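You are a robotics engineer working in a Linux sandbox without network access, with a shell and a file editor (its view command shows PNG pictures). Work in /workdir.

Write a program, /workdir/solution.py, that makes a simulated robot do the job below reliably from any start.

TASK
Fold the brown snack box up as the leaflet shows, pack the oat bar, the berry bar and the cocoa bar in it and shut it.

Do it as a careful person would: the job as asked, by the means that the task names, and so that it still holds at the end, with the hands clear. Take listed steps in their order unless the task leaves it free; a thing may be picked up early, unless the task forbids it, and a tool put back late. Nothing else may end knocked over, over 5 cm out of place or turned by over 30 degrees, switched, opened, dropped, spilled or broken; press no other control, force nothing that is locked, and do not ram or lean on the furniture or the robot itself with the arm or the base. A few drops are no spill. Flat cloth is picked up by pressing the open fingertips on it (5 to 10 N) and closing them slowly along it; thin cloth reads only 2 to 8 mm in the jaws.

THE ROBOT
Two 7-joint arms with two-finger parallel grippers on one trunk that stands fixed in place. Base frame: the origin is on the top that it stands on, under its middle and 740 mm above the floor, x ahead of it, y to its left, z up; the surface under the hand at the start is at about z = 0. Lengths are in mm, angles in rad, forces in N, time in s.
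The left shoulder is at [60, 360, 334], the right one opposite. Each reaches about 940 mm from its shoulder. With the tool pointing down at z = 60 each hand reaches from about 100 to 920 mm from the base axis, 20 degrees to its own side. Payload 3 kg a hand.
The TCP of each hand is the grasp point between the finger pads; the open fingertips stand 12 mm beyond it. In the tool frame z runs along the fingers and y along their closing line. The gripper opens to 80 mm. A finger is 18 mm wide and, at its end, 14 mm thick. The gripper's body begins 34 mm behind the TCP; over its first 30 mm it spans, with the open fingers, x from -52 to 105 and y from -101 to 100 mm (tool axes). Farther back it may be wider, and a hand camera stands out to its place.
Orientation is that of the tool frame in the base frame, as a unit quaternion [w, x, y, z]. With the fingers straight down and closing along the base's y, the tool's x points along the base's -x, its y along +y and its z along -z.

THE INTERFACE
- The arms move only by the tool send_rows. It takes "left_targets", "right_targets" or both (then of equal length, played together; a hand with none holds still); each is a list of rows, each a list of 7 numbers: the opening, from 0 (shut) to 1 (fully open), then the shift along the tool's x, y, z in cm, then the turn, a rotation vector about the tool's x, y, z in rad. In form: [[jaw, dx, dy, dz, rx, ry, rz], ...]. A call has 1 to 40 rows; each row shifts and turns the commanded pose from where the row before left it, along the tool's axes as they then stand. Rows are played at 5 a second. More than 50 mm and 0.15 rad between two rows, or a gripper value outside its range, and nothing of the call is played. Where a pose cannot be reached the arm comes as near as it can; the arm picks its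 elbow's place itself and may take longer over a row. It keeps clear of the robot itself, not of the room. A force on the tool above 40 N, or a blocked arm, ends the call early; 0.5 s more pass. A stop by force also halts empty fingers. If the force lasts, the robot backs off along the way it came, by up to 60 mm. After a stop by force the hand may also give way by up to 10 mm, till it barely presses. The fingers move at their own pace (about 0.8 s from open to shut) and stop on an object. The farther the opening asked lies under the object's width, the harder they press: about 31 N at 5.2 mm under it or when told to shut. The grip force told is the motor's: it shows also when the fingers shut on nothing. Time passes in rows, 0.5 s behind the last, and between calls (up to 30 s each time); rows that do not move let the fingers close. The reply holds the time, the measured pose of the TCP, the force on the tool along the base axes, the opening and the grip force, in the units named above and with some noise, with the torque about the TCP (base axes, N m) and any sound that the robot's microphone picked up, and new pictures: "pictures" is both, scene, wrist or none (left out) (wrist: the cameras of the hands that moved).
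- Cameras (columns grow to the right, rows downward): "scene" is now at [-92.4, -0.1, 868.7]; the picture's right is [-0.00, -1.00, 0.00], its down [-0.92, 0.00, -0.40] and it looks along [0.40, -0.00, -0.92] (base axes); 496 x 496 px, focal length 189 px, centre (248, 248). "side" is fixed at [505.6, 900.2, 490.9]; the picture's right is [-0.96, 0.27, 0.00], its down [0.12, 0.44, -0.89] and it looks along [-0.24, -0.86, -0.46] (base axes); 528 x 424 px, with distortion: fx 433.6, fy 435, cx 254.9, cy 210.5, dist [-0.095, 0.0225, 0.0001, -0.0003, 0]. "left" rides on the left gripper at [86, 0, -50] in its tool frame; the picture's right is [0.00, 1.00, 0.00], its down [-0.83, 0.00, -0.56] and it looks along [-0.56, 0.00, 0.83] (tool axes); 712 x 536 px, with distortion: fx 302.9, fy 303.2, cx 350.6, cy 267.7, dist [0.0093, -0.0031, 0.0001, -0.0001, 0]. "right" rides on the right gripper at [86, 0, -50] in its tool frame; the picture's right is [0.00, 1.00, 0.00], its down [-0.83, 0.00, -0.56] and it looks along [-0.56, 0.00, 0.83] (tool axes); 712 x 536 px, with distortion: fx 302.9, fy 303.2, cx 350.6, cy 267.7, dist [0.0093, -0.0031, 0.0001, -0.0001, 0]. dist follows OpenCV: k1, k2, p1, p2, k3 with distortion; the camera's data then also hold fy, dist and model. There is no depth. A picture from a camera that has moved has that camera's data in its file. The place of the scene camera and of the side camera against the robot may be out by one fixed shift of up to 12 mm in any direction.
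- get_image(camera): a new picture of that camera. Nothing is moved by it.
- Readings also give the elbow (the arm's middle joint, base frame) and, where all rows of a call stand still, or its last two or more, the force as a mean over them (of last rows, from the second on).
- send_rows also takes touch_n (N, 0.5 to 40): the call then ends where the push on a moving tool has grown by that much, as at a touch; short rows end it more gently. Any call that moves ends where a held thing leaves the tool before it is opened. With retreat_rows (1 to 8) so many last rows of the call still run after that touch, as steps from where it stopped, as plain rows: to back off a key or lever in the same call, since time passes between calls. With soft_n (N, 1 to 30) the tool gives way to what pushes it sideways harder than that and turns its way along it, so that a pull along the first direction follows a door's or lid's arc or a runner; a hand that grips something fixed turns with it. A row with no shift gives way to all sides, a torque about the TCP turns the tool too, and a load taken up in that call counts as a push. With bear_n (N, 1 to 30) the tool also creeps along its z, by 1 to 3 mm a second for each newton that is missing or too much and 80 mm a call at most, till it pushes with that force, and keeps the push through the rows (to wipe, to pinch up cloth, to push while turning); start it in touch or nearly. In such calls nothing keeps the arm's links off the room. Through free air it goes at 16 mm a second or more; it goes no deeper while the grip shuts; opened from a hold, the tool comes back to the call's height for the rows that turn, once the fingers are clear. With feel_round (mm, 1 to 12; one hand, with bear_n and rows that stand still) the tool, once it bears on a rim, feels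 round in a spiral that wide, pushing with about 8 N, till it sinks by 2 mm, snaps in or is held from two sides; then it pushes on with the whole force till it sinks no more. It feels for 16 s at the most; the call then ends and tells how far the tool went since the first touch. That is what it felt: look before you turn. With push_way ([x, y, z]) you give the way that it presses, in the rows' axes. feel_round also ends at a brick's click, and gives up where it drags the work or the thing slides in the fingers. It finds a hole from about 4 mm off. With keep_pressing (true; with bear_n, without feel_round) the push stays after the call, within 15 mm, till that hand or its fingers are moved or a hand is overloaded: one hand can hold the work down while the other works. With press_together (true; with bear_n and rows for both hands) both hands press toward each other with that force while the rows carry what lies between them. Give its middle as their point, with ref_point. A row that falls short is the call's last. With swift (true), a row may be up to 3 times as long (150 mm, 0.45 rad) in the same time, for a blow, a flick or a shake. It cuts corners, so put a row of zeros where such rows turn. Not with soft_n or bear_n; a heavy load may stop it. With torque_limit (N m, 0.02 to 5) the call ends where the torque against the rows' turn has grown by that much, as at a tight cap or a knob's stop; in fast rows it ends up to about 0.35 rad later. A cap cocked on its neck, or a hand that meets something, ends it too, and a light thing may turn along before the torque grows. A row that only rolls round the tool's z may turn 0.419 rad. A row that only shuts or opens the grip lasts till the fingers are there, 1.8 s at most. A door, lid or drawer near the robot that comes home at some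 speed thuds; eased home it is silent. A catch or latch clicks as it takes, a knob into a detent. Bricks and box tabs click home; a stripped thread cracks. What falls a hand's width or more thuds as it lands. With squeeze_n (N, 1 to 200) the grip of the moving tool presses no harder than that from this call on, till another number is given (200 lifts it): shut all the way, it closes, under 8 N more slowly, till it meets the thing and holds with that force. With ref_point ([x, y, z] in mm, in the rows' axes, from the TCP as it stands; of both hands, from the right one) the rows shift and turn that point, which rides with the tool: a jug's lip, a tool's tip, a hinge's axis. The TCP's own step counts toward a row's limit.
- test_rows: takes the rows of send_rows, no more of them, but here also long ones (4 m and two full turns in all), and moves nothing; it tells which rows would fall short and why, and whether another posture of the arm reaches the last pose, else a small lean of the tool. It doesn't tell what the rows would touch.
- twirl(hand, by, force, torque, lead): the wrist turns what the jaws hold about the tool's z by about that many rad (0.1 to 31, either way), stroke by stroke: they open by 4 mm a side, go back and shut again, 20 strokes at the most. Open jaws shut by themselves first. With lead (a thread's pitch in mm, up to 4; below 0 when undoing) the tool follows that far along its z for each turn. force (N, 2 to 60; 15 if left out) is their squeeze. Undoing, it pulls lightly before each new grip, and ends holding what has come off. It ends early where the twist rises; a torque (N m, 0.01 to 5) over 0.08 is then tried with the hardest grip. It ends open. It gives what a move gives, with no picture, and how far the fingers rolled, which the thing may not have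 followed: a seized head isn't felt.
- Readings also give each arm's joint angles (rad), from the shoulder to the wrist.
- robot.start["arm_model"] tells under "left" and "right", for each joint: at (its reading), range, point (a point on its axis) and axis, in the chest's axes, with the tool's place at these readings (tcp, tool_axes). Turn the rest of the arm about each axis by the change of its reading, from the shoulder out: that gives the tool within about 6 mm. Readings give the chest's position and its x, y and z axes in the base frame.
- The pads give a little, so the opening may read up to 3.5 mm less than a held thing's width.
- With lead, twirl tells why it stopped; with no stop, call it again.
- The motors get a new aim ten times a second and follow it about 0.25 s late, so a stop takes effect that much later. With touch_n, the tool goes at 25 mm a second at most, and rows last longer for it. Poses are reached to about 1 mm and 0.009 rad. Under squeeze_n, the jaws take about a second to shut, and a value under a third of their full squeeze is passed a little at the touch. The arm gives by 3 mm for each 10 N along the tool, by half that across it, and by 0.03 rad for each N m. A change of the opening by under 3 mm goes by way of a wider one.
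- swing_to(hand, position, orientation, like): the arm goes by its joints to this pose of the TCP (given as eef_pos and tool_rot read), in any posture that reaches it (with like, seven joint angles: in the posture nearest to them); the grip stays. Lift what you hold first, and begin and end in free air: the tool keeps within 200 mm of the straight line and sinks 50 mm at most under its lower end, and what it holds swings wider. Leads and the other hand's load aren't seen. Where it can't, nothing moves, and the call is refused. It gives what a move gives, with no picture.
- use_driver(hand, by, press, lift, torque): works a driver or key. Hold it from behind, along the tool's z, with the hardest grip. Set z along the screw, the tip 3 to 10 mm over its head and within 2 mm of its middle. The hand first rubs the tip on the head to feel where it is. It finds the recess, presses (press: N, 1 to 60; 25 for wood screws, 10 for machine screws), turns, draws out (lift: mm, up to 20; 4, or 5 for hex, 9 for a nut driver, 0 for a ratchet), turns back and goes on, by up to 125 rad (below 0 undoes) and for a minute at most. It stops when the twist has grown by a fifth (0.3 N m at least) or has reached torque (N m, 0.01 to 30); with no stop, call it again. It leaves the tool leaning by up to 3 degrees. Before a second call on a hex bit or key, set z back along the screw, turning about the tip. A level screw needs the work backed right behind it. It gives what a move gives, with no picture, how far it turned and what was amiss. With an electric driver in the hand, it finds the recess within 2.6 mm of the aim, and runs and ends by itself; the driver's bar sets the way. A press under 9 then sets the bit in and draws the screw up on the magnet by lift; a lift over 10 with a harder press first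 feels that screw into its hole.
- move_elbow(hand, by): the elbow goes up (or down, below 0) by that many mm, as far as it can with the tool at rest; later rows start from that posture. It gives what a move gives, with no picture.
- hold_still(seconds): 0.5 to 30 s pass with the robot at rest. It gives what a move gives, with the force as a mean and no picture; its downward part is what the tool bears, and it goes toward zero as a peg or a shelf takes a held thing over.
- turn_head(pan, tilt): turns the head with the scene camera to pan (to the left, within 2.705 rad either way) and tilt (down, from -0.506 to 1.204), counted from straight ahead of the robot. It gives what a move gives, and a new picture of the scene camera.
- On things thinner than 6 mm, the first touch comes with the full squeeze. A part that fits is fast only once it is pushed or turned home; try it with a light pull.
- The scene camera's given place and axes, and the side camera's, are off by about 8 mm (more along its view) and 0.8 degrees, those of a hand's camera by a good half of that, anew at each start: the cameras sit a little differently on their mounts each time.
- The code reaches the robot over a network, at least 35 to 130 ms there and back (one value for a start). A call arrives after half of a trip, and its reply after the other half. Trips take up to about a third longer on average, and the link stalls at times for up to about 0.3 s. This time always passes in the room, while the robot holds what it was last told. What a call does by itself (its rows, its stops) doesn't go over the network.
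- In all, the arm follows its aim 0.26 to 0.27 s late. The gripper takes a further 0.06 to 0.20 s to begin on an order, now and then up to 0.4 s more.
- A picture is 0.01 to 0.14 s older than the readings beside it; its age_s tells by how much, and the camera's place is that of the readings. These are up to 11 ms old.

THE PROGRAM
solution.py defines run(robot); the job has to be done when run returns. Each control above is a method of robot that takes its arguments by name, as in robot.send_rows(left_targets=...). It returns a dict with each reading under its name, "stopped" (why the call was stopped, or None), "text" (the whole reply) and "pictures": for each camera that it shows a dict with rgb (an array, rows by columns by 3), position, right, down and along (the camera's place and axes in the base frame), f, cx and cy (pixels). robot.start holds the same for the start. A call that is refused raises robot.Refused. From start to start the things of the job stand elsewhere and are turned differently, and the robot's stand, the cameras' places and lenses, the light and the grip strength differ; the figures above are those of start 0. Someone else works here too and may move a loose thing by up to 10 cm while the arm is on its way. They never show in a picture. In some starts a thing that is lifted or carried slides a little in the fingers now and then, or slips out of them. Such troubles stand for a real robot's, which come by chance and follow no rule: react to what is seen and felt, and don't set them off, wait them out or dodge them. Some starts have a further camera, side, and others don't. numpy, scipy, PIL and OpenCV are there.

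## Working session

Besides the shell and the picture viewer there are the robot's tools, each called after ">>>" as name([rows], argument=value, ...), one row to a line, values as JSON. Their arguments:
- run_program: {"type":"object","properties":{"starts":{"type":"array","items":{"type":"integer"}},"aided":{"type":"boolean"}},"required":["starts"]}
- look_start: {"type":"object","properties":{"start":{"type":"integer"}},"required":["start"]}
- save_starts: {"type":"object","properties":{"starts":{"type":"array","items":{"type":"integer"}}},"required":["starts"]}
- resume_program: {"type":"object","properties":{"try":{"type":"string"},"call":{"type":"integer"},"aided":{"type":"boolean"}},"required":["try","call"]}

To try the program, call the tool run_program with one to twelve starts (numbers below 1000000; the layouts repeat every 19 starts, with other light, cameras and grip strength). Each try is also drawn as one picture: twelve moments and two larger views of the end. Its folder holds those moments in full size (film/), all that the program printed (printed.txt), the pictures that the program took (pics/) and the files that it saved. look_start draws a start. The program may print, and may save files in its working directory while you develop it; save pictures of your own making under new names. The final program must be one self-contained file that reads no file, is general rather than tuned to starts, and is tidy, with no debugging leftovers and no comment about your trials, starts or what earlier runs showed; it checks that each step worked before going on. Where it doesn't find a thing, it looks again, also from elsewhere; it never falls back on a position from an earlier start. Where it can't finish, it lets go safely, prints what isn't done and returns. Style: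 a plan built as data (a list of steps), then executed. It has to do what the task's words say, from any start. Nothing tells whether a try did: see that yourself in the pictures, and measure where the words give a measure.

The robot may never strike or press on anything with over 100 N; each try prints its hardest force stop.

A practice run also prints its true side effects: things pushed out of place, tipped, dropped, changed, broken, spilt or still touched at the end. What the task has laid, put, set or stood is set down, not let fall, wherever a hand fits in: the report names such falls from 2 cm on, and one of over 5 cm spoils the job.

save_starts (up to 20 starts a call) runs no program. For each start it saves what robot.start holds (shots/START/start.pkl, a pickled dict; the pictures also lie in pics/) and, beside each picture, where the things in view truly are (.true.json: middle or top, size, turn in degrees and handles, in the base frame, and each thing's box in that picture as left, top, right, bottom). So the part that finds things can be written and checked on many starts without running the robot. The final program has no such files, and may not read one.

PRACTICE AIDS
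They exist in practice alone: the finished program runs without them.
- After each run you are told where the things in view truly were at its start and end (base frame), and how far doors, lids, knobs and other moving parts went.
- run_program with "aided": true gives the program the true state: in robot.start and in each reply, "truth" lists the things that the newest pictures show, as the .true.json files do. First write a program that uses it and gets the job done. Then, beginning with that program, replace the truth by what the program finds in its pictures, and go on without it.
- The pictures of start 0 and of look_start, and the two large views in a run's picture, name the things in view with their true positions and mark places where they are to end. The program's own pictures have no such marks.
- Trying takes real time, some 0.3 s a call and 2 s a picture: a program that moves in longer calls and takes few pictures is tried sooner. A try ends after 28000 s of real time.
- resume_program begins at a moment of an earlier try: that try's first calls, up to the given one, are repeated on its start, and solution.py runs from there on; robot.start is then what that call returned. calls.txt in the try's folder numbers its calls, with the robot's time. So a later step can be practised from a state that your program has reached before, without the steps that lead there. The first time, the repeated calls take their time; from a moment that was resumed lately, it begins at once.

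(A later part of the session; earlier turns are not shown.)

```bash
cd /workdir; wc -l core.py arms.py ways.py job.py dbg.py; cat core.py
```

```text
  360 core.py
  230 arms.py
  306 ways.py
  576 job.py
  118 dbg.py
 1590 total
import math
from collections import namedtuple
from itertools import product

import cv2
import numpy as np
from scipy.spatial.transform import Rotation

X, Y, Z = np.eye(3)
OTHER = {'left': 'right', 'right': 'left'}


class Trouble(Exception):
    """A step cannot be carried out."""


# ---------------------------------------------------------------- geometry

def vec(*parts):
    return np.array(parts, float)


def norm(v):
    return np.linalg.norm(v, axis=-1)


def sin(deg):
    return math.sin(math.radians(deg))


def cos(deg):
    return math.cos(math.radians(deg))


def wrap(deg, period=360):
    return (deg + period / 2) % period - period / 2


def rot(axis, deg):
    x, y, z = axis
    K = np.array([[0, -z, y], [z, 0, -x], [-y, x, 0]])
    return np.eye(3) + sin(deg) * K + (1 - cos(deg)) * K @ K


def rotvec(R):
    return Rotation.from_matrix(R).as_rotvec()


def heading(deg):
    return vec(cos(deg), sin(deg), 0)


def down(azimuth, lean=0, roll=0):
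    """Fingers down, the camera toward azimuth; lean > 0 tips the wrist to the camera's side."""
    return rot(Z, azimuth) @ rot(Y, lean) @ rot(X, roll) @ np.diag([1., -1, -1])


def between(a, b, step, turn=0.14):
    """Evenly spaced poses after a, up to and including b."""
    rv = rotvec(a[1].T @ b[1])
    n = max(1, math.ceil(max(norm(b[0] - a[0]) / step, norm(rv) / turn)))
    return [(a[0] + (b[0] - a[0]) * k / n, a[1] @ Rotation.from_rotvec(rv * k / n).as_matrix())
            for k in range(1, n + 1)]


# ---------------------------------------------------------------- the arms

DH = [(0, 334, 0), (0, 0, -90), (0, 316, 90), (82.5, 0, 90), (-82.5, 384, -90), (0, 0, 90), (88, 0, 90)]
SIGN = {'right': vec(1, 1, 1, -1, 1, -1, 1), 'left': vec(-1, 1, -1, -1, -1, -1, -1)}
ZERO = vec(0, 0, 0, 0, 0, math.pi, 0)
LIMITS = np.array([[-2.862, 2.862], [-1.728, 1.728], [-2.862, 2.862], [0.105, 3.037],
                   [-2.862, 2.862], [-0.576, 3.124], [-3.648, 2.077]])
BASE = {'left': vec(60, 360, 0), 'right': vec(60, -360, 0)}
TOOL = np.array([[-1, 0, 0, 0], [0, -1, 0, 0], [0, 0, 1, 207], [0, 0, 0, 1.]])
HAND, FINGER = 8, 9
# Spheres that cover an arm: link, centre in the link's frame, radius.
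SPHERES = np.array(
    [(0, 0, 0, 20, 75), (0, 0, 0, 80, 65), (0, 0, 0, 140, 58), (0, -70, 30, 25, 55), (0, -70, -30, 25, 55),
     (1, 0, -75, 0, 56), (1, 0, -30, 0, 60), (1, 0, -25, -70, 58), (1, 0, 0, -130, 60),
     (2, 0, 0, 30, 58), (2, 0, 0, 75, 56), (2, 0, -70, 25, 58), (2, 0, -130, 0, 58), (2, 0, -180, 0, 56),
     (3, 0, 0, -100, 58), (3, 25, 15, -55, 56), (3, 82, 58, 0, 54), (3, 82, 25, 0, 55),
     (4, 0, 0, 25, 55), (4, 0, 0, 58, 54), (4, -55, 50, 15, 56), (4, -82, 100, 0, 57),
     (5, 0, 35, 0, 50), (5, 0, 82, 0, 49), (5, 0, 0, -230, 56), (5, 0, 35, -180, 52), (5, 0, 72, -135, 34),
     (5, 0, 85, -95, 32), (5, 0, 88, -55, 38),
     (6, 0, 0, 5, 50), (6, 45, 0, 0, 50), (6, 88, 38, 0, 45), (6, 88, -10, 0, 46),
     (7, 0, 0, 70, 46), (7, 0, 55, 85, 28), (7, 0, -55, 85, 28)]
    + [(HAND, 0, y, z, r) for y in range(-80, 81, 20) for z, r in ((-55, 23), (-85, 28))]
    + [(HAND, -35, 0, -54, 21), (HAND, -35, 0, -70, 21), (HAND, 45, 0, -88, 14), (HAND, 66, 0, -78, 12),
       (HAND, 88, 0, -66, 23)]
    + [(FINGER, 0, s * y, z, r) for s in (1, -1) for y, z, r in ((8, 3, 10), (10, -18, 13))], float)
LINK, RADIUS = SPHERES[:, 0].astype(int), SPHERES[:, 4]
MAST = np.array([(0, 0, 15, 48), (0, 0, 55, 40), (50, 10, 90, 18), (50, -10, 90, 18)]
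                + [(x, 0, 90, 28) for x in (20, -20, -60, -100)]
                + [(-6 - 0.195 * (z - 100), 0, z, 21) for z in range(110, 860, 20)], float)


def frames(hand, Q):
    """Frames of the base, the seven links and the tool for each row of joint angles."""
    angles = SIGN[hand] * Q + ZERO
    c, s = np.cos(angles), np.sin(angles)
    F = np.zeros((len(Q), 9, 4, 4))
    F[:, 0] = np.eye(4)
    F[:, 0, :3, 3] = BASE[hand]
    for j, (a, d, twist) in enumerate(DH):
        ca, sa = round(cos(twist)), round(sin(twist))
        T = np.zeros((len(Q), 4, 4))
        T[:, 0, 0], T[:, 0, 1] = c[:, j], -s[:, j]
        T[:, 1, 0], T[:, 1, 1] = s[:, j] * ca, c[:, j] * ca
        T[:, 2, 0], T[:, 2, 1] = s[:, j] * sa, c[:, j] * sa
        T[:, :, 2:] = [[0, a], [-sa, -sa * d], [ca, ca * d], [0, 1]]
        F[:, j + 1] = F[:, j] @ T
    F[:, 8] = F[:, 7] @ TOOL
    return F


def tool_pose(hand, q):
    T = frames(hand, q[None])[0, 8]
    return T[:3, 3], T[:3, :3]


def solve(hand, P, R, Q, pull=0):
    """Joint angles near Q for the poses P, R, and which of them were reached."""
    rest, Q = Q, Q.copy()
    todo = np.arange(len(Q))
    for k in range(pull + 14):
        F = frames(hand, Q[todo])
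        miss = np.c_[(P[todo] - F[:, 8, :3, 3]) / 300, rotvec(R[todo] @ F[:, 8, :3, :3].transpose(0, 2, 1))]
        if k >= pull:
            off = np.abs(miss).max(1) > 1e-3
            todo, F, miss = todo[off], F[off], miss[off]
            if not len(todo):
                break
        axes = F[:, 1:8, :3, 2] * SIGN[hand][:, None]
        Jt = np.concatenate([np.cross(axes, (F[:, 8:, :3, 3] - F[:, 1:8, :3, 3]) / 300), axes], 2)
        J = Jt.transpose(0, 2, 1)
        drift = (0.7 * (k < pull) * (rest[todo] - Q[todo]))[..., None]
        step = (drift + Jt @ np.linalg.solve(J @ Jt + 1e-5 * np.eye(6), miss[..., None] - J @ drift))[..., 0]
        Q[todo] += step * np.minimum(1, 0.5 / (np.abs(step).max(1, keepdims=True) + 1e-9))
    reached = np.ones(len(Q), bool)
    reached[todo] = False
    return Q, reached


def usual_posture(hand, P, R, swivel):
    wrist, sign = P - R[:, :, 2] * 207 - BASE[hand], SIGN[hand][0]
    bearing = np.arctan2(wrist[:, 1], wrist[:, 0])
    roll = math.pi - sign * (np.arctan2(-R[:, 0, 1], R[:, 1, 1]) + math.pi - bearing)
    one = np.ones(len(P))
    return np.c_[sign * bearing - 1.2 * swivel, 0.1 - 0.3 * np.abs(swivel) * one, 1.2 * swivel * one, 2.5 * one,
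                 0.6 * swivel * one, 0.6 * one, (roll + 3.927) % (2 * math.pi) - 3.927]


def joint_room(Q):
    return np.minimum(Q - LIMITS[:, 0], LIMITS[:, 1] - Q).min(-1)


def spheres(hand, Q, jaw):
    centres = SPHERES[:, 1:4].copy()
    if hand == 'left':
        centres[np.isin(LINK, (1, 3, 5)), 1] *= -1
        centres[np.isin(LINK, (2, 4, 6)), 2] *= -1
    centres[LINK == FINGER, 1] += np.sign(centres[LINK == FINGER, 1]) * 40 * jaw
    F = frames(hand, Q)[:, np.minimum(LINK, HAND)]
    return (F[..., :3, :3] @ centres[..., None])[..., 0] + F[..., :3, 3]


def distances(A, B):
    squares = (A * A).sum(-1)[..., None] + (B * B).sum(-1)[..., None, :] - 2 * A @ np.swapaxes(B, -1, -2)
    return np.sqrt(np.maximum(squares, 0))


def arms_apart(A, B):
    """Gap between two arms' spheres; hands are known better than links and may come closer."""
    sure = 15 * np.outer(LINK >= HAND, LINK >= HAND)
    return (distances(A, B) - (RADIUS[:, None] + RADIUS - sure)).min((-1, -2))


# ---------------------------------------------------------------- the box

def both_sides(name, parent, hinge, outward, outline):
    return {name + tag: (parent.replace('*', tag), (s * hinge[0], hinge[1]), (s * outward[0], outward[1]),
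                         [(s * u, v) for u, v in outline][::s]) for tag, s in (('+', 1), ('-', -1))}


def symmetric(half):
    return half + [(-u, v) for u, v in half[::-1]]


# Panels of the flat blank in the box's frame (u across, v toward the front wall):
# parent, a point on the crease, direction away from the parent, outline.
PANELS = {
    'floor': (None, (0, -91.5), (0, 1), symmetric([(86.3, -91.5), (86.3, 91.5)])),
    **both_sides('side', 'floor', (86.3, 0), (1, 0), [(86.3, -89), (135.3, -89), (135.3, 89), (86.3, 89)]),
    **both_sides('front ear', 'side*', (112, 88), (0, 1),
                 [(90.5, 89), (133, 89), (133, 129.5), (123, 149.5), (90.5, 149.5)]),
    **both_sides('back ear', 'side*', (112, -88), (0, -1),
                 [(91.5, -89), (91.5, -143.5), (123, -143.5), (133, -123.5), (133, -89)]),
    'front': ('floor', (0, 91.5), (0, 1), symmetric([(88.5, 91.5), (88.5, 138.5)])),
    'top': ('front', (0, 138.5), (0, 1), symmetric([(86, 138.5), (86, 145.6)])),
    'inner': ('top', (0, 145.6), (0, 1), symmetric([(84.5, 145.6), (82, 192.5)])),
    'back': ('floor', (0, -91.5), (0, -1), symmetric([(88.5, -139), (88.5, -91.5)])),
    'lid': ('back', (0, -139), (0, -1), symmetric([(84, -312), (84, -139)])),
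    'flap': ('lid', (0, -312), (0, -1), symmetric([(67, -353), (78, -312)])),
    **both_sides('wing', 'lid', (82, -225), (1, 0),
                 [(84, -306), (123, -291), (123, -187), (106, -159), (92, -147), (84, -145)])}
CARD, WALL = 3.0, 50.5
BAR = vec(120, 36, 19)


class Box:
    """Where the box lies, how far each crease is folded and how far the tray is tipped back (degrees)."""

    def __init__(self, xy=(0, 0), yaw=0, angles=None):
        self.xy, self.yaw = vec(*xy[:2]), yaw
        self.angles = {**dict.fromkeys(PANELS, 0.0), **(angles or {})}

    def moved(self, xy, yaw):
        return Box(xy, yaw, self.angles)

    def folded(self, angles):
        return Box(self.xy, self.yaw, {**self.angles, **angles})

    @property
    def R(self):
        return rot(Z, self.yaw)

    def at(self, *p):
        return np.r_[self.xy, 0] + self.R @ vec(*p)

    def local(self, p):
        return (p - np.r_[self.xy, 0]) @ self.R

    def pose(self, p, R):
        return self.at(*p), self.R @ R

    def placements(self):
        """For each panel the turn and shift that take its flat outline to where it is."""
        placed = {}
        for name, (parent, hinge, outward, _) in PANELS.items():
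            R0, t0 = placed[parent] if parent else (self.R, np.r_[self.xy, 0])
            R, pivot = rot((outward[1], -outward[0], 0), self.angles[name]), vec(*hinge, CARD / 2)
            placed[name] = (R0 @ R, t0 + R0 @ (pivot - R @ pivot))
        return placed

    def outline(self, names=PANELS):
        return np.vstack([np.c_[PANELS[name][3], np.zeros(len(PANELS[name][3]))] @ R.T + t
                          for name, (R, t) in self.placements().items() if name in names])

    def blocks(self):
        blocks = []
        for name, (R, t) in self.placements().items():
            outline = np.array(PANELS[name][3])
            low, high = outline.min(0), outline.max(0)
            blocks.append((R, t + R @ vec(*(low + high) / 2, CARD / 2), vec(*(high - low) / 2, CARD / 2)))
        return blocks


# ---------------------------------------------------------------- planning

def block_gap(P, radii, blocks):
    gap = np.full(P.shape[:-2], 999.0)
    for R, centre, half in blocks:
        d = np.abs((P - centre) @ R) - half
        gap = np.minimum(gap, (norm(np.maximum(d, 0)) + np.minimum(d.max(-1), 0) - radii).min(-1))
    return gap


def easel_gap(P, radii, xy, yaw):
    L = (P - np.r_[xy, 0]) @ rot(Z, yaw)
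    faces = np.maximum(-0.879 * (L[..., 0] + 96.5) + 0.477 * L[..., 2], 0.986 * (L[..., 0] - 96.5) + 0.166 * L[..., 2])
    section, end = np.maximum(faces, L[..., 2] - 265), np.abs(L[..., 1]) - 210
    outside = np.hypot(np.maximum(section, 0), np.maximum(end, 0))
    return (outside + np.minimum(np.maximum(section, end), 0) - radii).min(-1)


# One hand's way through some poses, as wished and as the arm would take it.
Way = namedtuple('Way', 'hand jaw poses cost detail', defaults=(0, None))
Track = namedtuple('Track', 'way Q spheres room cost')


class Room:
    """What the arms have to keep clear of."""

    def __init__(self):
        self.box, self.easel, self.things = Box(), None, {}
        self.wall, self.ahead = -555, 610
        self.barred = []        # postures to which the robot found no way

    def gaps(self, hand, Q, jaw, fingers=True):
        P = spheres(hand, Q, jaw)
        moving, outer = LINK >= 2, (LINK >= 5) & (fingers | (LINK < FINGER))
        M, O = P[:, moving], P[:, outer]
        gaps = {
            'joints': joint_room(Q) * 200,
            'mast': (distances(M, MAST[:, :3]) - RADIUS[moving, None] - MAST[:, 3]).min((1, 2)),
            'itself': (distances(O, P[:, LINK <= 1]) - RADIUS[outer, None] - RADIUS[LINK <= 1]).min((1, 2)),
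            'wall': (M[..., 1] - RADIUS[moving]).min(1) - self.wall,
            'ahead': (np.maximum(self.ahead - O[..., 0] + 0.3 * O[..., 2], O[..., 2] - 280) - RADIUS[outer]).min(1),
            'table': (O[..., 2] - RADIUS[outer]).min(1) + 10,
            'box': block_gap(O, RADIUS[outer], self.box.blocks()) + 10,
            'things': block_gap(O, RADIUS[outer], self.things.values()) + 10}
        if self.easel:
            gaps['easel'] = easel_gap(M, RADIUS[moving], *self.easel)
        return P, gaps

    def tracks(self, ways, ignore=(), swivels=(0, 0.35, -0.35, 0.7, -0.7)):
        """All postures that take the ways, best first; from its third pose on a way may move the box."""
        found = []
        for hand, jaw, count in sorted({(w.hand, w.jaw, len(w.poses)) for w in ways}):
            group = [w for w in ways if (w.hand, w.jaw, len(w.poses)) == (hand, jaw, count)]
            index, swivel = np.repeat(np.arange(len(group)), len(swivels)), np.tile(swivels, len(group))
            P, R = (np.array([[pose[i] for pose in w.poses] for w in group]) for i in (0, 1))
            Q = usual_posture(hand, P[index, 0], R[index, 0], swivel)
            room, history = np.full(len(Q), 999.0), []
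            for k in range(count):
                if not len(Q):
                    break
                Q, reached = solve(hand, P[index, k], R[index, k], Q, pull=0 if k else 8)
                S, gaps = self.gaps(hand, Q, jaw, fingers=False)
                wrist = P[index, k] - 207 * R[index, k, :, 2] - BASE[hand]
                gaps['cramped'] = np.maximum(norm(wrist[:, :2]) - 245, wrist[:, 2] - 470)
                room = np.min([room] + [gap for name, gap in gaps.items()
                                        if name not in ignore and (name != 'box' or k < 2)], 0)
                keep = reached & (room > 0)
                history = [(q[keep], s[keep]) for q, s in history + [(Q, S)]]
                Q, room, index, swivel = Q[keep], room[keep], index[keep], swivel[keep]
            found += [Track(group[index[i]], np.array([q[i] for q, _ in history]), np.array([s[i] for _, s in history]),
                            room[i], group[index[i]].cost + 4 * abs(swivel[i])) for i in range(len(Q))]
        found = [t for t in found if not any(t.way.hand == hand and np.abs(t.Q[0] - q).max() < 0.2 for hand, q in self.barred)]
        return sorted(found, key=lambda t: -merit(t.room, t.cost))


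AMPLE = 35


def merit(room, cost):
    return np.minimum(room, AMPLE) - cost


def best_pair(workers, holders, extra=lambda worker, holder: 0):
    """The tracks for two hands that leave the most room, and that room."""
    best = (-999, None, None, -999)
    for worker in workers:
        side, y = np.sign(BASE[worker.way.hand][1]), worker.way.poses[0][0][1]
        mates = [(t, worker.cost + t.cost + extra(worker.way.detail, t.way.detail) + max(0, side * (t.way.poses[0][0][1] - y) - 60) / 4)
                 for t in holders if t.way.hand != worker.way.hand]
        mates = [(t, cost) for t, cost in mates if merit(min(worker.room, t.room), cost) > best[0]]
        if not mates:
            continue
        cost, room = vec(*(c for _, c in mates)), vec(*(min(t.room, worker.room) for t, _ in mates))
        alive = np.arange(len(mates))
        for k, held in [(k, -1) for k in range(len(worker.spheres))[::-1]] + [(0, 0)]:
            if len(alive):
                others = np.array([mates[i][0].spheres[held] for i in alive])
                room[alive] = np.minimum(room[alive], arms_apart(worker.spheres[k], others))
                alive = alive[merit(room[alive], cost[alive]) > best[0]]
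        if len(alive):
            i = alive[np.argmax(merit(room[alive], cost[alive]))]
            best = (merit(room[i], cost[i]), worker, mates[i][0], room[i])
    return best[1:]
```

```bash
cd /workdir; cat arms.py
```

```text
# ---------------------------------------------------------------- moving

TIP = 12.2          # the fingertips stand this far beyond the TCP
LEAST_ROOM = 6


def parked(hand, position, azimuth):
    p, R = vec(*position)[None], down(azimuth)[None]
    return solve(hand, p, R, usual_posture(hand, p, R, 0), pull=8)[0][0]


PARKED = {'left': parked('left', (280, 530, 380), 160), 'right': parked('right', (330, -378, 370), 180)}


class Arms:
    """Moves the two arms and keeps track of what they were last told."""

    def __init__(self, robot, room):
        self.robot, self.room, self.reply = robot, room, robot.start
        self.jaw = {hand: round(min(1.0, self.width(hand) / 80), 1) for hand in OTHER}
        self.aim = {hand: self.pose(hand) for hand in OTHER}
        self.engaged = set()
        self.random = np.random.default_rng(0)

    def pose(self, hand):
        w, x, y, z = self.reply[hand + '_tool_rot']
        return vec(*self.reply[hand + '_eef_pos']), Rotation.from_quat([x, y, z, w]).as_matrix()

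    def joints(self, hand):
        return vec(*self.reply[hand + '_joint angles'])

    def force(self, hand):
        return vec(*self.reply[hand + '_contact_force'])

    def width(self, hand):
        return self.reply[hand + '_width']

    def body(self, hand):
        return spheres(hand, self.joints(hand)[None], self.jaw[hand])[0]

    def rows(self, hand, poses, step):
        """Rows from the last aim through the poses; a pose's third item is a new opening."""
        last, rows = self.aim[hand], []
        for pose in poses:
            part = between(last, pose, step)
            jaws = np.linspace(self.jaw[hand], pose[2] if len(pose) > 2 else self.jaw[hand], len(part) + 1)[1:]
            for jaw, (p, R) in zip(jaws, part):
                rows.append([float(x) for x in (jaw, *((p - last[0]) @ last[1] / 10), *rotvec(last[1].T @ R))])
                last = (p, R)
            self.jaw[hand] = float(jaws[-1])
        return rows

    def move(self, hand, *poses, step=40, still=0, push=None, may_stop=False, **options):
        """Takes the tool through the poses; tells whether it got to the end."""
        rows = self.rows(hand, poses, step)
        rows += [[self.jaw[hand], 0, 0, 0, 0, 0, 0]] * still
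        if push is not None:
            options['push_way'] = [float(x) for x in push @ self.aim[hand][1]]
        stopped = None
        while rows and not stopped:
            self.reply = self.robot.send_rows(**{hand + '_targets': rows[:40]}, pictures='none', **options)
            stopped = self.reply['stopped'] or ('out of reach' in self.reply['text'] and 'out of reach')
            rows = rows[40:]
        wanted = poses[-1][:2] if poses else self.aim[hand]
        (p, R), force = self.pose(hand), self.force(hand)
        loaded = norm(force) > 2
        if loaded:
            p = p - R @ (vec(0.15, 0.15, 0.3) * (force @ R))
        if stopped:
            self.aim[hand] = (p, R if norm(rotvec(R.T @ wanted[1])) > 0.02 else wanted[1])
        elif 'bear_n' in options or (norm(force) < 12 and np.abs(p - wanted[0]).max() > 1.6):
            self.aim[hand] = (p, wanted[1])
        else:
            self.aim[hand] = wanted
        if stopped and not may_stop:
            raise Trouble(f'the {hand} hand was stopped: {stopped}')
        return not stopped

    def shift(self, hand, by, **options):
        p, R = self.aim[hand]
        return self.move(hand, (p + by, R), **options)

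    def grip(self, hand, jaw, **options):
        if jaw != self.jaw[hand] or options:
            self.jaw[hand] = jaw
            self.move(hand, still=1, **options)

    def wait(self, seconds):
        self.reply = self.robot.hold_still(seconds=seconds)

    def release(self, hand):
        if hand in self.engaged:
            self.engaged.discard(hand)
            self.shift(hand, 8 * Z, may_stop=True)

    def rise(self, hand, height=85):
        self.release(hand)
        for _ in range(3):
            if self.aim[hand][0][2] > height - 2 or self.shift(hand, Z * (height - self.aim[hand][0][2]), may_stop=True):
                return

    def routes(self, hand, goal, search, vias=(), margin=26):
        """Lists of postures that lead to the goal by free straight joint moves, simple ones first."""
        start, other = self.joints(hand), self.body(OTHER[hand])

        def gaps(Q):
            S, found = self.room.gaps(hand, Q, self.jaw[hand])
            return np.array([found.pop('joints') + 20, arms_apart(S, other), *found.values()])

        at_ends = gaps(np.array([start, goal])).min(1, keepdims=True)
        need = np.minimum(np.minimum(at_ends - 3, 0.65 * at_ends), margin)

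        def free(a, b):
            Q = np.linspace(a, b, int(np.abs(b - a).max() / 0.04) + 2)
            return (gaps(Q[len(Q) // 8::len(Q) // 4 + 1]) >= need).all() and (gaps(Q) >= need).all()

        def escapes(q):
            (p, R), side = tool_pose(hand, q), np.sign(BASE[hand][1])
            steps = np.array([(0, 0, 60), (0, 0, 130), (0, 0, 220), (60, 0, 130), (0, 100 * side, 60),
                              (60, 120 * side, 150), (80, 0, 260), (0, -50 * side, 100)])
            Q, reached = solve(hand, p + steps, np.tile(R, (len(steps), 1, 1)), np.tile(q, (len(steps), 1)))
            Q = [*Q[reached]] + [q + vec(0, -a, 0, -b, 0, a + b, 0) for a, b in ((0.3, 0), (0.35, 0.25), (0.6, 0.4))]
            return [[q]] + [[q, higher] for higher in Q if free(q, higher)]

        def shortened(path):
            k = next(k for k in range(len(path) - 1, 0, -1) if k == 1 or free(path[0], path[k]))
            return [path[k]] + (shortened(path[k:]) if k < len(path) - 1 else [])

        if free(start, goal):
            yield [goal]
        for via in vias:
            path = [start, *via, goal]
            if all(free(a, b) for a, b in zip(path, path[1:])):
                yield shortened(path)
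        trees = escapes(start), escapes(goal)
        joined = [a + b[::-1] for a in trees[0] for b in trees[1]][1:]
        for path in sorted(joined, key=lambda path: norm(np.diff(path, axis=0)).sum() + 0.3 * len(path)):
            if all(free(a, b) for a, b in zip(path, path[1:])):
                yield path[1:]
        for k in range(2000 if search else 0):
            mine, yours = trees[k % 2], trees[1 - k % 2]
            path = mine[self.random.integers(len(mine))]
            path = path + [path[-1] + self.random.normal(0, 0.25, 7)]
            if free(*path[-2:]):
                mine.append(path)
                mate = min(yours, key=lambda p: norm(p[-1] - path[-1]))
                if free(path[-1], mate[-1]):
                    a, b = (mate, path) if k % 2 else (path, mate)
                    yield shortened(a + b[::-1])

    def leg(self, hand, goal):
        """One straight joint move; a short one goes by rows where the robot will not swing."""
        start, (p, R) = self.joints(hand), tool_pose(hand, goal)
        x, y, z, w = Rotation.from_matrix(R).as_quat().tolist()
        try:
            self.reply = self.robot.swing_to(hand=hand, position=p.tolist(), orientation=[w, x, y, z], like=goal.tolist())
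        except self.robot.Refused:
            return np.abs(goal - start).max() < 0.7 and self.move(
                hand, *[tool_pose(hand, q) for q in np.linspace(start, goal, 7)[1:]], may_stop=True)
        self.aim[hand] = self.pose(hand)
        if self.reply['stopped']:
            raise Trouble(f'the {hand} arm was stopped: {self.reply["stopped"]}')
        return True

    def try_swing(self, hand, goal, search=False):
        if np.abs(self.joints(hand) - goal).max() < 0.02:
            return True
        routes = self.routes(hand, goal, search)
        for _ in range(5):
            route, before = next(routes, None), self.reply
            if route is None or all(self.leg(hand, q) for q in route):
                return route is not None
            if self.reply is not before:
                routes = self.routes(hand, goal, search)
        return False

    def swing(self, hand, goal):
        other = OTHER[hand]
        if self.try_swing(hand, goal):
            return
        if other not in self.engaged:
            self.rise(other)
            self.try_swing(other, PARKED[other])
        if not self.try_swing(hand, goal, search=True):
            self.room.barred.append((hand, goal))
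            raise Trouble(f'no free way for the {hand} arm')

    def glide(self, hand, goal):
        """Like a swing, but slow and low, through the lane between the robot and the leaflet."""
        Q = np.linspace(self.joints(hand), goal, 8)
        F = frames(hand, Q)[:, 8]
        line, vias = np.linspace(F[0, :3, 3], F[-1, :3, 3], 8), []
        for up, x in product((0, 50), (300, 250, 340)):
            lane = np.maximum(x, 60 + np.sqrt(np.maximum(0, (x + 25) ** 2 - (line[:, 1] - BASE[hand][1]) ** 2)))
            via, reached = solve(hand, np.c_[lane, line[:, 1], line[:, 2] + up], F[:, :3, :3], Q)
            vias += [via[reached], via[1:-1][reached[1:-1]]]
        route = next(self.routes(hand, goal, True, vias, 12), None)
        if route is None:
            raise Trouble(f'no free way for the {hand} arm')
        poses = [tool_pose(hand, q) for a, b in zip([Q[0]] + route, route)
                 for q in np.linspace(a, b, int(np.abs(b - a).max() / 0.08) + 2)[1:]]
        self.move(hand, *[(np.maximum(p, (-999, -999, line[:, 2].min())), R) for p, R in poses])

    def park(self, hand):
        self.rise(hand)
        self.swing(hand, PARKED[hand])

    def begin(self, track):
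        """Brings a hand to the start of its track, with the other arm out of the way."""
        hand, other = track.way.hand, OTHER[track.way.hand]
        self.rise(hand)
        if other not in self.engaged and arms_apart(track.spheres, self.body(other)).min() < 40:
            self.park(other)
        self.grip(hand, track.way.jaw)
        self.swing(hand, track.Q[0])
        return hand

    def options(self, ways, ignore=()):
        """The tracks for these ways that leave room for the other arm, best first."""
        found = []
        for track in self.room.tracks([w for w in ways if w.hand not in self.engaged], ignore):
            other = OTHER[track.way.hand]
            body = self.body(other) if other in self.engaged else spheres(other, PARKED[other][None], 1)[0]
            found.append(track._replace(room=min(track.room, arms_apart(track.spheres, body).min())))
        return sorted((t for t in found if t.room >= LEAST_ROOM), key=lambda t: -merit(t.room, t.cost))

    def choose(self, ways, ignore=()):
        return next(iter(self.options(ways, ignore)), None)
```

```bash
cd /workdir; cat ways.py
```

```text
# ---------------------------------------------------------------- where the fingers go

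Edge = namedtuple('Edge', 'azimuth crease length')
EDGES = {'side+': Edge(0, 86.3, 49), 'side-': Edge(180, 86.3, 49), 'front': Edge(90, 91.5, 101),
         'flap': Edge(-90, 312, 41), 'wing+': Edge(0, 82, 41), 'wing-': Edge(180, 82, 41)}
BACK_CREASE = vec(0, -91.5, 1.5)


def sign_of(name):
    return 1 if name.endswith('+') else -1


def tips_at(box, p, R):
    return box.pose(p - R[:, 2] * TIP, R)


def lies_flat(box, u, v, azimuth):
    """Whether there is flat card under both open fingertips."""
    flat = [np.float32(PANELS[name][3]) for name, (R, _) in box.placements().items() if R[2, 2] > 0.995]
    tips = [vec(u, v, 0) + a * heading(azimuth) + b * heading(azimuth + 90) for a in (-15, 15) for b in (-62, 62)]
    return all(any(cv2.pointPolygonTest(outline, tuple(tip[:2]), False) >= 0 for outline in flat) for tip in tips)


def holding(box, spots, azimuths, leans=(0, -15, -30)):
    """Ways to press the card down with the open fingertips."""
    return [Way(hand, 1.0, [tips_at(box, vec(u, v, z), down(az, lean)) for z in (70, CARD)], abs(lean) / 10, (u, v, az, lean))
            for (u, v), az in product(spots, azimuths) if lies_flat(box, u, v, az) for lean, hand in product(leans, OTHER)]


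def holding_lid(box, spots, azimuths):
    """Ways to press the raised lid down on the table, which tips the tray up."""
    def on_lid(u, v, R, angle, above=0):
        T, R = rot(X, -angle), rot(X, -0.6 * angle) @ R
        p = BACK_CREASE + T @ (vec(u, v, CARD) - BACK_CREASE)
        return tips_at(box, p + Z * (above + 54 * abs(R[:, 1] @ T[:, 2])), R)

    raised = box.angles['back']
    return [Way(hand, 1.0, [on_lid(u, v, down(az, lean), *at) for at in ((raised, 25), (raised,), (raised / 2,), (0,))],
                abs(lean) / 10, (u, v, az, lean))
            for (u, v), az, lean, hand in product(spots, azimuths, (0, -15, -30), OTHER)]


class Lifter:
    """The flat side of the shut fingers, facing the free edge of a panel."""

    def __init__(self, box, edge, along, flipped):
        self.box, self.edge, self.along = box, edge, along
        self.R = rot(Z, edge.azimuth) @ rot(Y, -1.5) @ rot(X, 4) @ down(180 * flipped)
        self.face = vec(8.7 if flipped else -8.7, 0, TIP)
        self.inward = -box.R @ heading(edge.azimuth)

    def pose(self, out, z):
        """The face's lower edge that far out from the crease and that high."""
        azimuth = self.edge.azimuth
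        p = heading(azimuth) * (self.edge.crease + out) + heading(azimuth + 90) * self.along + Z * z
        return self.box.pose(p - self.R @ self.face, self.R)

    def place(self, p, R):
        p = self.box.local(p + R @ self.face)
        return p @ heading(self.edge.azimuth) - self.edge.crease, p[2]

    def folding(self, angle):
        """First the face pushes the panel's edge, then the fingertip its outside, at last straight down."""
        length = self.edge.length
        if angle < 80:
            return self.pose(length * cos(angle), length * sin(angle) - 10)
        radius = (length - 8) * (cos(136) / cos(angle) if angle > 136 else 1)
        return self.pose(radius * cos(angle) + 1.5 * sin(angle), 1.5 + radius * sin(angle) - 1.5 * cos(angle))


def lifting(box, name, alongs, end):
    edge, ways = EDGES[name], []
    for along, flipped, hand in product(alongs, (0, 1), OTHER):
        lifter = Lifter(box, edge, along, flipped)
        ways.append(Way(hand, 0.0, [lifter.pose(edge.length + 6, 70), lifter.pose(edge.length + 6, 1), lifter.pose(*end)],
                        abs(along - np.mean(alongs)) / 20 + 3 * flipped, (along, flipped)))
    return ways


def side_ways(box, name):
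    s = sign_of(name)
    spots = [(-s * d, v) for d in (30, 60) for v in (-60, -30, 0, 30, 60)]
    return (lifting(box, name, (-65, -35, 0, 35, 65), (-30, 30)), holding(box, spots, (0, 25, -25, 180, 155, 205)),
            lambda lifter, holder: max(0, abs(lifter[0] * s - holder[1]) - 25) / 3)


def peg(box, name, angle, azimuth, lean, z=16):
    """The shut fingers against the outside of an ear that stands at that angle."""
    su, sv, R = sign_of(name), 1 if name.startswith('front') else -1, down(azimuth, lean)
    along, normal = vec(-su * sin(angle), sv * cos(angle), 0), vec(-su * cos(angle), -sv * sin(angle), 0)
    radius = np.interp(angle, (10, 60), (51 + 3 * sv, 40))
    p = vec(su * 88, sv * 88, z + TIP) + along * radius - normal * (np.abs(normal @ R) @ vec(9.5, 16, 0) + 1.5)
    return box.pose(p, R)


def ear_ways(box, name, start, top):
    corner = vec(*PANELS[name][1])
    sweep = [(start, 70), *product(np.linspace(start, top, 5), [16])]
    pegs = [Way(hand, 0.0, [peg(box, name, a, az, lean, z) for a, z in sweep],
                abs(lean) / 3, (az, lean)) for az, lean, hand in product(range(0, 360, 30), (0, 12, -12), OTHER)]
    spots = [spot for spot in product((-50, -20, 20, 50), (-210, -170, -115, -50, 0, 50, 115, 145))
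             if 130 < norm(spot - corner) < 290]
    return (pegs, holding(box, spots, range(0, 360, 45), (0, -20)),
            lambda _, holder: max(0, norm(holder[:2] - corner) - 190) / 10)


def front_ways(box):
    return lifting(box, 'front', (-12, 0, 12), (-42, 50)), holding(box, [(u, -58) for u in (-20, 0, 20)], (-90,), (0,))


def inner_wall(front, top, inner, along):
    """A point on the inner wall's outside, as distance from the front crease and height."""
    total = front + top + inner
    return (47 * heading(front) + 7.1 * heading(front + top) + along * heading(total) + 1.5 * heading(total - 90)
            + 1.5 * Y)[:2]


def fork(box, u, azimuth, inner, outer, z):
    """Jaws astride the front wall, their pads that far outside its crease."""
    return (*tips_at(box, vec(u, 91.5 + (inner + outer) / 2, z), down(azimuth)), (outer - inner) / 80)


def fork_ways(box):
    forks = [Way(hand, 0.5, [fork(box, u, az, out, out + 40, z)[:2] for out, z in ((70, 110), (70, 72), (-25, 50), (-30, 20))],
                 abs(u) / 10, (u, az)) for u, az, hand in product((-48, -25, 0, 25, 48), (0, 180), OTHER)]
    return (forks, holding(box, list(product((-20, 0, 20), (-118, -170))), (90, -90), (0, -20)),
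            lambda _, holder: abs(holder[1] + 118) / 8)


def tipping(box, u, azimuth, angle, z=36):
    """A hand on the front wall, with the tray tipped that far about the back crease."""
    R = rot(X, angle)
    return box.pose(BACK_CREASE + R @ (vec(u, 88, z) - BACK_CREASE), R @ down(azimuth))


def tipping_ways(box):
    return [Way(hand, 0.5, [tipping(box, u, az, 0, 85)] + [tipping(box, u, az, a) for a in (0, 30, 60, 90)],
                abs(u) / 10, (u, az)) for u, az, hand in product((-30, 0, 30), (0, 180), OTHER)]


def lid_pressed(box):
    return box.folded({'floor': box.angles['back'], 'lid': 0})


def lid_part_ways(box, name):
    if name == 'flap':
        return (lifting(box, name, (-30, 0, 30), (-15, 25)),
                holding_lid(box, list(product((-15, 0, 15), (-180, -205))), (90, -90)))
    s = sign_of(name)
    return (lifting(box, name, (-270 * s, -240 * s, -210 * s), (-25, 12)),
            holding_lid(box, list(product((-30 * s, -55 * s), (-245, -225))), (0, 25, -25, 180, 155, 205)),
            lambda lifter, holder: max(0, abs(lifter[0] * s - holder[1]) - 20) / 3)


# The lid's way over: angles of the back wall and the lid, the finger's distance from the lid's crease, the hand's tilt.
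LID_WAY = [(20, 0, 162, 45), (41, 2, 162, 45), (53, 3, 162, 45), (68, 6, 150, 45), (80, 14, 148, 45), (88, 26, 120, 45),
           (90, 38, 68, 45), (90, 48, 66, 45), (90, 59, 67, 42), (90, 65, 68, 39), (90, 79, 68, 31.5), (90, 90, 68, 29.5)]


def pusher(box, u, azimuth, lean, total, behind=0, above=0):
    """The open jaws at the lid's outside: the front finger pushes it, the rear one ends behind the back wall."""
    back, _, reach, tilt = (np.interp(total, [b + a for b, a, _, _ in LID_WAY], column) for column in zip(*LID_WAY))
    R, across = rot(X, tilt) @ rot(Y, lean) @ down(azimuth), rot(X, tilt) @ Y
    normal, along = rot(X, -total) @ -Z, rot(X, -total) @ -Y
    p = BACK_CREASE + vec(u, -behind, above) + rot(X, -back) @ (-47 * Y) + normal * (1.5 + 8.7 * abs(normal @ R[:, 0]))
    if total < 60:
        p += 174.5 * along + rot(X, tilt - 15) @ (-11 * Z) - 14.3 * across
    else:
        p += reach * along + normal * 14.3 * max(0, -normal @ across)
    return tips_at(box, p - 40 * across, R)


def tucker(box, u, v, z, lean=25):
    """The shut fingers before the box; v and z are those of the lower edge that faces it."""
    R = down(90, lean)
    return tips_at(box, vec(u, v, z) + 8.7 * R[:, 0], R)


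def on_flap(box, u, total, flap, off=0, reach=22):
    a = 180 - total
    p = vec(-91.5, 48.5, 0) + 173 * heading(a) + reach * heading(a - flap) + (1.5 + off) * heading(a - flap + 90)
    return tucker(box, u, p[0], p[1])


def shutting_ways(box, start):
    pushers = [Way('right', 1.0, [pusher(box, *how, start, 25, 75), pusher(box, *how, start, 25)]
                   + [pusher(box, *how, a) for a in (max(start, 75), max(start, 115), 138, 180)],
                   abs(how[0]) / 4 + how[2] / 2, how) for how in product((-20, 0, 20), (0, 180), (0, 10, 20))]
    tuckers = [Way('left', 0.0, [tucker(box, u, v, z, 30) for v, z in ((140, 125), (125, 45), (93.5, 40))]
                   + [tucker(box, u, 78, 55)], abs(u) / 10, u) for u in (-20, 0, 20)]
    return pushers, tuckers


def stops(box, goal, count):
    """The box on its way to the goal, never nearer to the leaflet than need be."""
    way = [box.moved(box.xy + (goal.xy - box.xy) * k / count, box.yaw + (goal.yaw - box.yaw) * k / count)
           for k in range(count + 1)]
    for stop in way[1:-1]:
        stop.xy[0] -= max(0, stop.outline()[:, 0].max() - max(410, box.outline()[:, 0].max(), goal.outline()[:, 0].max()))
    return way


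def trailed(box, spot, stiffness, by):
    """Where the blank gets to when one spot of it is drawn along: it trails behind like a cart."""
    arm, yaw = spot + 65 * Y, box.yaw
    for _ in range(6):
        yaw += math.degrees(np.cross(rot(Z, yaw) @ arm, by / 6)[2] / (arm @ arm + stiffness))
    return box.moved(box.at(*spot) + by - rot(Z, yaw) @ spot, yaw)


def sliding_ways(box, goal):
    """One corner of the shut fingers pressed on a flat panel; strokes that end nearer the goal cost less."""
    def miss(end):
        return (norm(end.xy - goal.xy) / 4 + 2 * max(0, abs(end.yaw - goal.yaw) - 17)
                + max(0, end.outline()[:, 0].max() - 410))

    ways = []
    for name, (R, _) in box.placements().items():
        outline = np.array(PANELS[name][3])
        middle, half = (outline.min(0) + outline.max(0)) / 2, np.ptp(outline, axis=0) / 2
        spread = [(-50, 0, 50) if size > 80 else (0,) for size in half]
        for offset, longest in product(product(*spread), (170, 70)) if R[2, 2] > 0.995 and half.min() > 15 else ():
            spot = vec(*middle + offset, 0)
            by = box.moved(goal.xy, np.clip(box.yaw, goal.yaw - 12, goal.yaw + 12)).at(*spot) - box.at(*spot)
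            by *= min(1, longest / max(norm(by), 1))
            end = trailed(box, spot, 150 ** 2 + 11 * half @ half, by)
            if miss(end) < miss(box) - 1.5:
                tip, cost = box.at(*spot) + CARD * Z, miss(end)
                ways += [Way(hand, 0.0, [(p + 65 * Z, R), (p, R), (p + 1.08 * by, R), (p + by + 70 * Z, R)], cost, end)
                         for azimuth, hand in product(range(0, 360, 45), OTHER)
                         for R in [down(azimuth, -10, 8)] for p in [tip - R @ vec(-8.7, 14.3, TIP)]]
    return ways


def hooking_ways(box, by):
    """The open fingers behind the shut box's far wall, to draw it toward the robot."""
    return [Way(hand, 1.0, [tips_at(box, vec(u, 0, z), down(*attitude)) for u, z in ((104, 100), (104, 39), (100 - by, 39))])
            for attitude, hand in product(((180, 10), (0, -10)), OTHER)]


def on_wall(box, u, v, azimuth, z=36):
    return box.pose((u, v, z), down(azimuth))


def carrying_ways(box, goal):
    walls, way = [sign_of(name) for name in ('side+', 'side-') if box.angles[name] > 65], stops(box, goal, 4)
    return [Way(hand, 0.5, [on_wall(stop, s * 89, v, az, z) for stop, z in ((box, 85), *product(way, [36]), (goal, 85))],
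                abs(v) / 20 + max(0, *(-np.sign(BASE[hand][1]) * stop.at(s * 89, v, 0)[1] - 100 for stop in way)) / 4,
                (s * 89, v, az))
            for s, v, az, hand in product(walls, (-50, 0, 50), (90, -90), OTHER)]


def on_leaflet(xy, yaw, side, back=0, lift=0):
    """The jaws astride the middle of the leaflet's top edge."""
    up = vec(0.477, 0, 0.879) / math.hypot(0.477, 0.879)
    R = rot(Z, yaw) @ np.c_[side * Y, np.cross(-up, side * Y), -up]
    return np.r_[xy, lift] + rot(Z, yaw) @ (vec(49, 0, 264) + up * (back - 18)), R


def leaflet_ways(place, goal):
    return [Way(hand, 0.7, [on_leaflet(*at, side, back) for at, back in ((place, 70), (place, 0), (goal, 0), (goal, 70))],
                4 * (side * BASE[hand][1] < 0), side) for side, hand in product((1, -1), OTHER)]


# Where a bar lies: the middle of its underside and the direction of its length.
Place = namedtuple('Place', 'x y z yaw')


def bar_block(place):
    return rot(Z, place.yaw), vec(*place[:3]) + Z * BAR[2] / 2, BAR / 2


def footprint(place, length=BAR[0], width=BAR[1]):
    grid = np.array(list(product(np.linspace(-0.5, 0.5, 13), np.linspace(-0.5, 0.5, 7), (0,))))
    return vec(*place[:3]) + grid * (length, width, 0) @ rot(Z, place.yaw).T


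def reaches_into(place, area, margin=8):
    corners = footprint(place, *(BAR[:2] + 2 * margin))[[0, 6, 90, 84], :2]
    return cv2.intersectConvexConvex(area, np.float32(corners))[0] > 0


def on_bar(place, lean=0, above=0):
    return vec(*place[:3]) + Z * (7 + TIP + above + 6 * abs(sin(lean))), down(place.yaw, lean)


def bar_ways(places, leans, hands, lift):
    """The jaws across a bar that lies, or is to lie, at one of the places; these come with their costs."""
    return [Way(hand, 0.65, [on_bar(turned, lean, above) for above in (max(lift, 70), 0, lift)], cost + abs(lean) / 4, (turned, lean))
            for (place, cost), turn, lean, hand in product(places, (0, 180), leans, hands)
            for turned in [place._replace(yaw=place.yaw + turn)]]


def dragging_ways(place, by):
    """The half open fingertips pressed on a bar's top, the hand lying along it."""
    top = vec(*place[:3]) + Z * (BAR[2] + TIP)
    return [Way(hand, 0.5, [(p, down(place.yaw + turn)) for p in (top + 65 * Z, top, top + by)])
            for turn, hand in product((90, -90), OTHER)]


def viewing_ways(target, distance, hands, azimuths):
    """Ways to have a hand's camera look at the target from that far, best from straight above."""
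    return [Way(hand, 1.0, [(target - R @ (distance * vec(-sin(24), 0, cos(24)) + vec(86, 0, -50)), R)], (lean + 24) / 2)
            for hand, az, lean in product(hands, azimuths, (-24, -5, 15)) for R in [down(az, lean)]]
```

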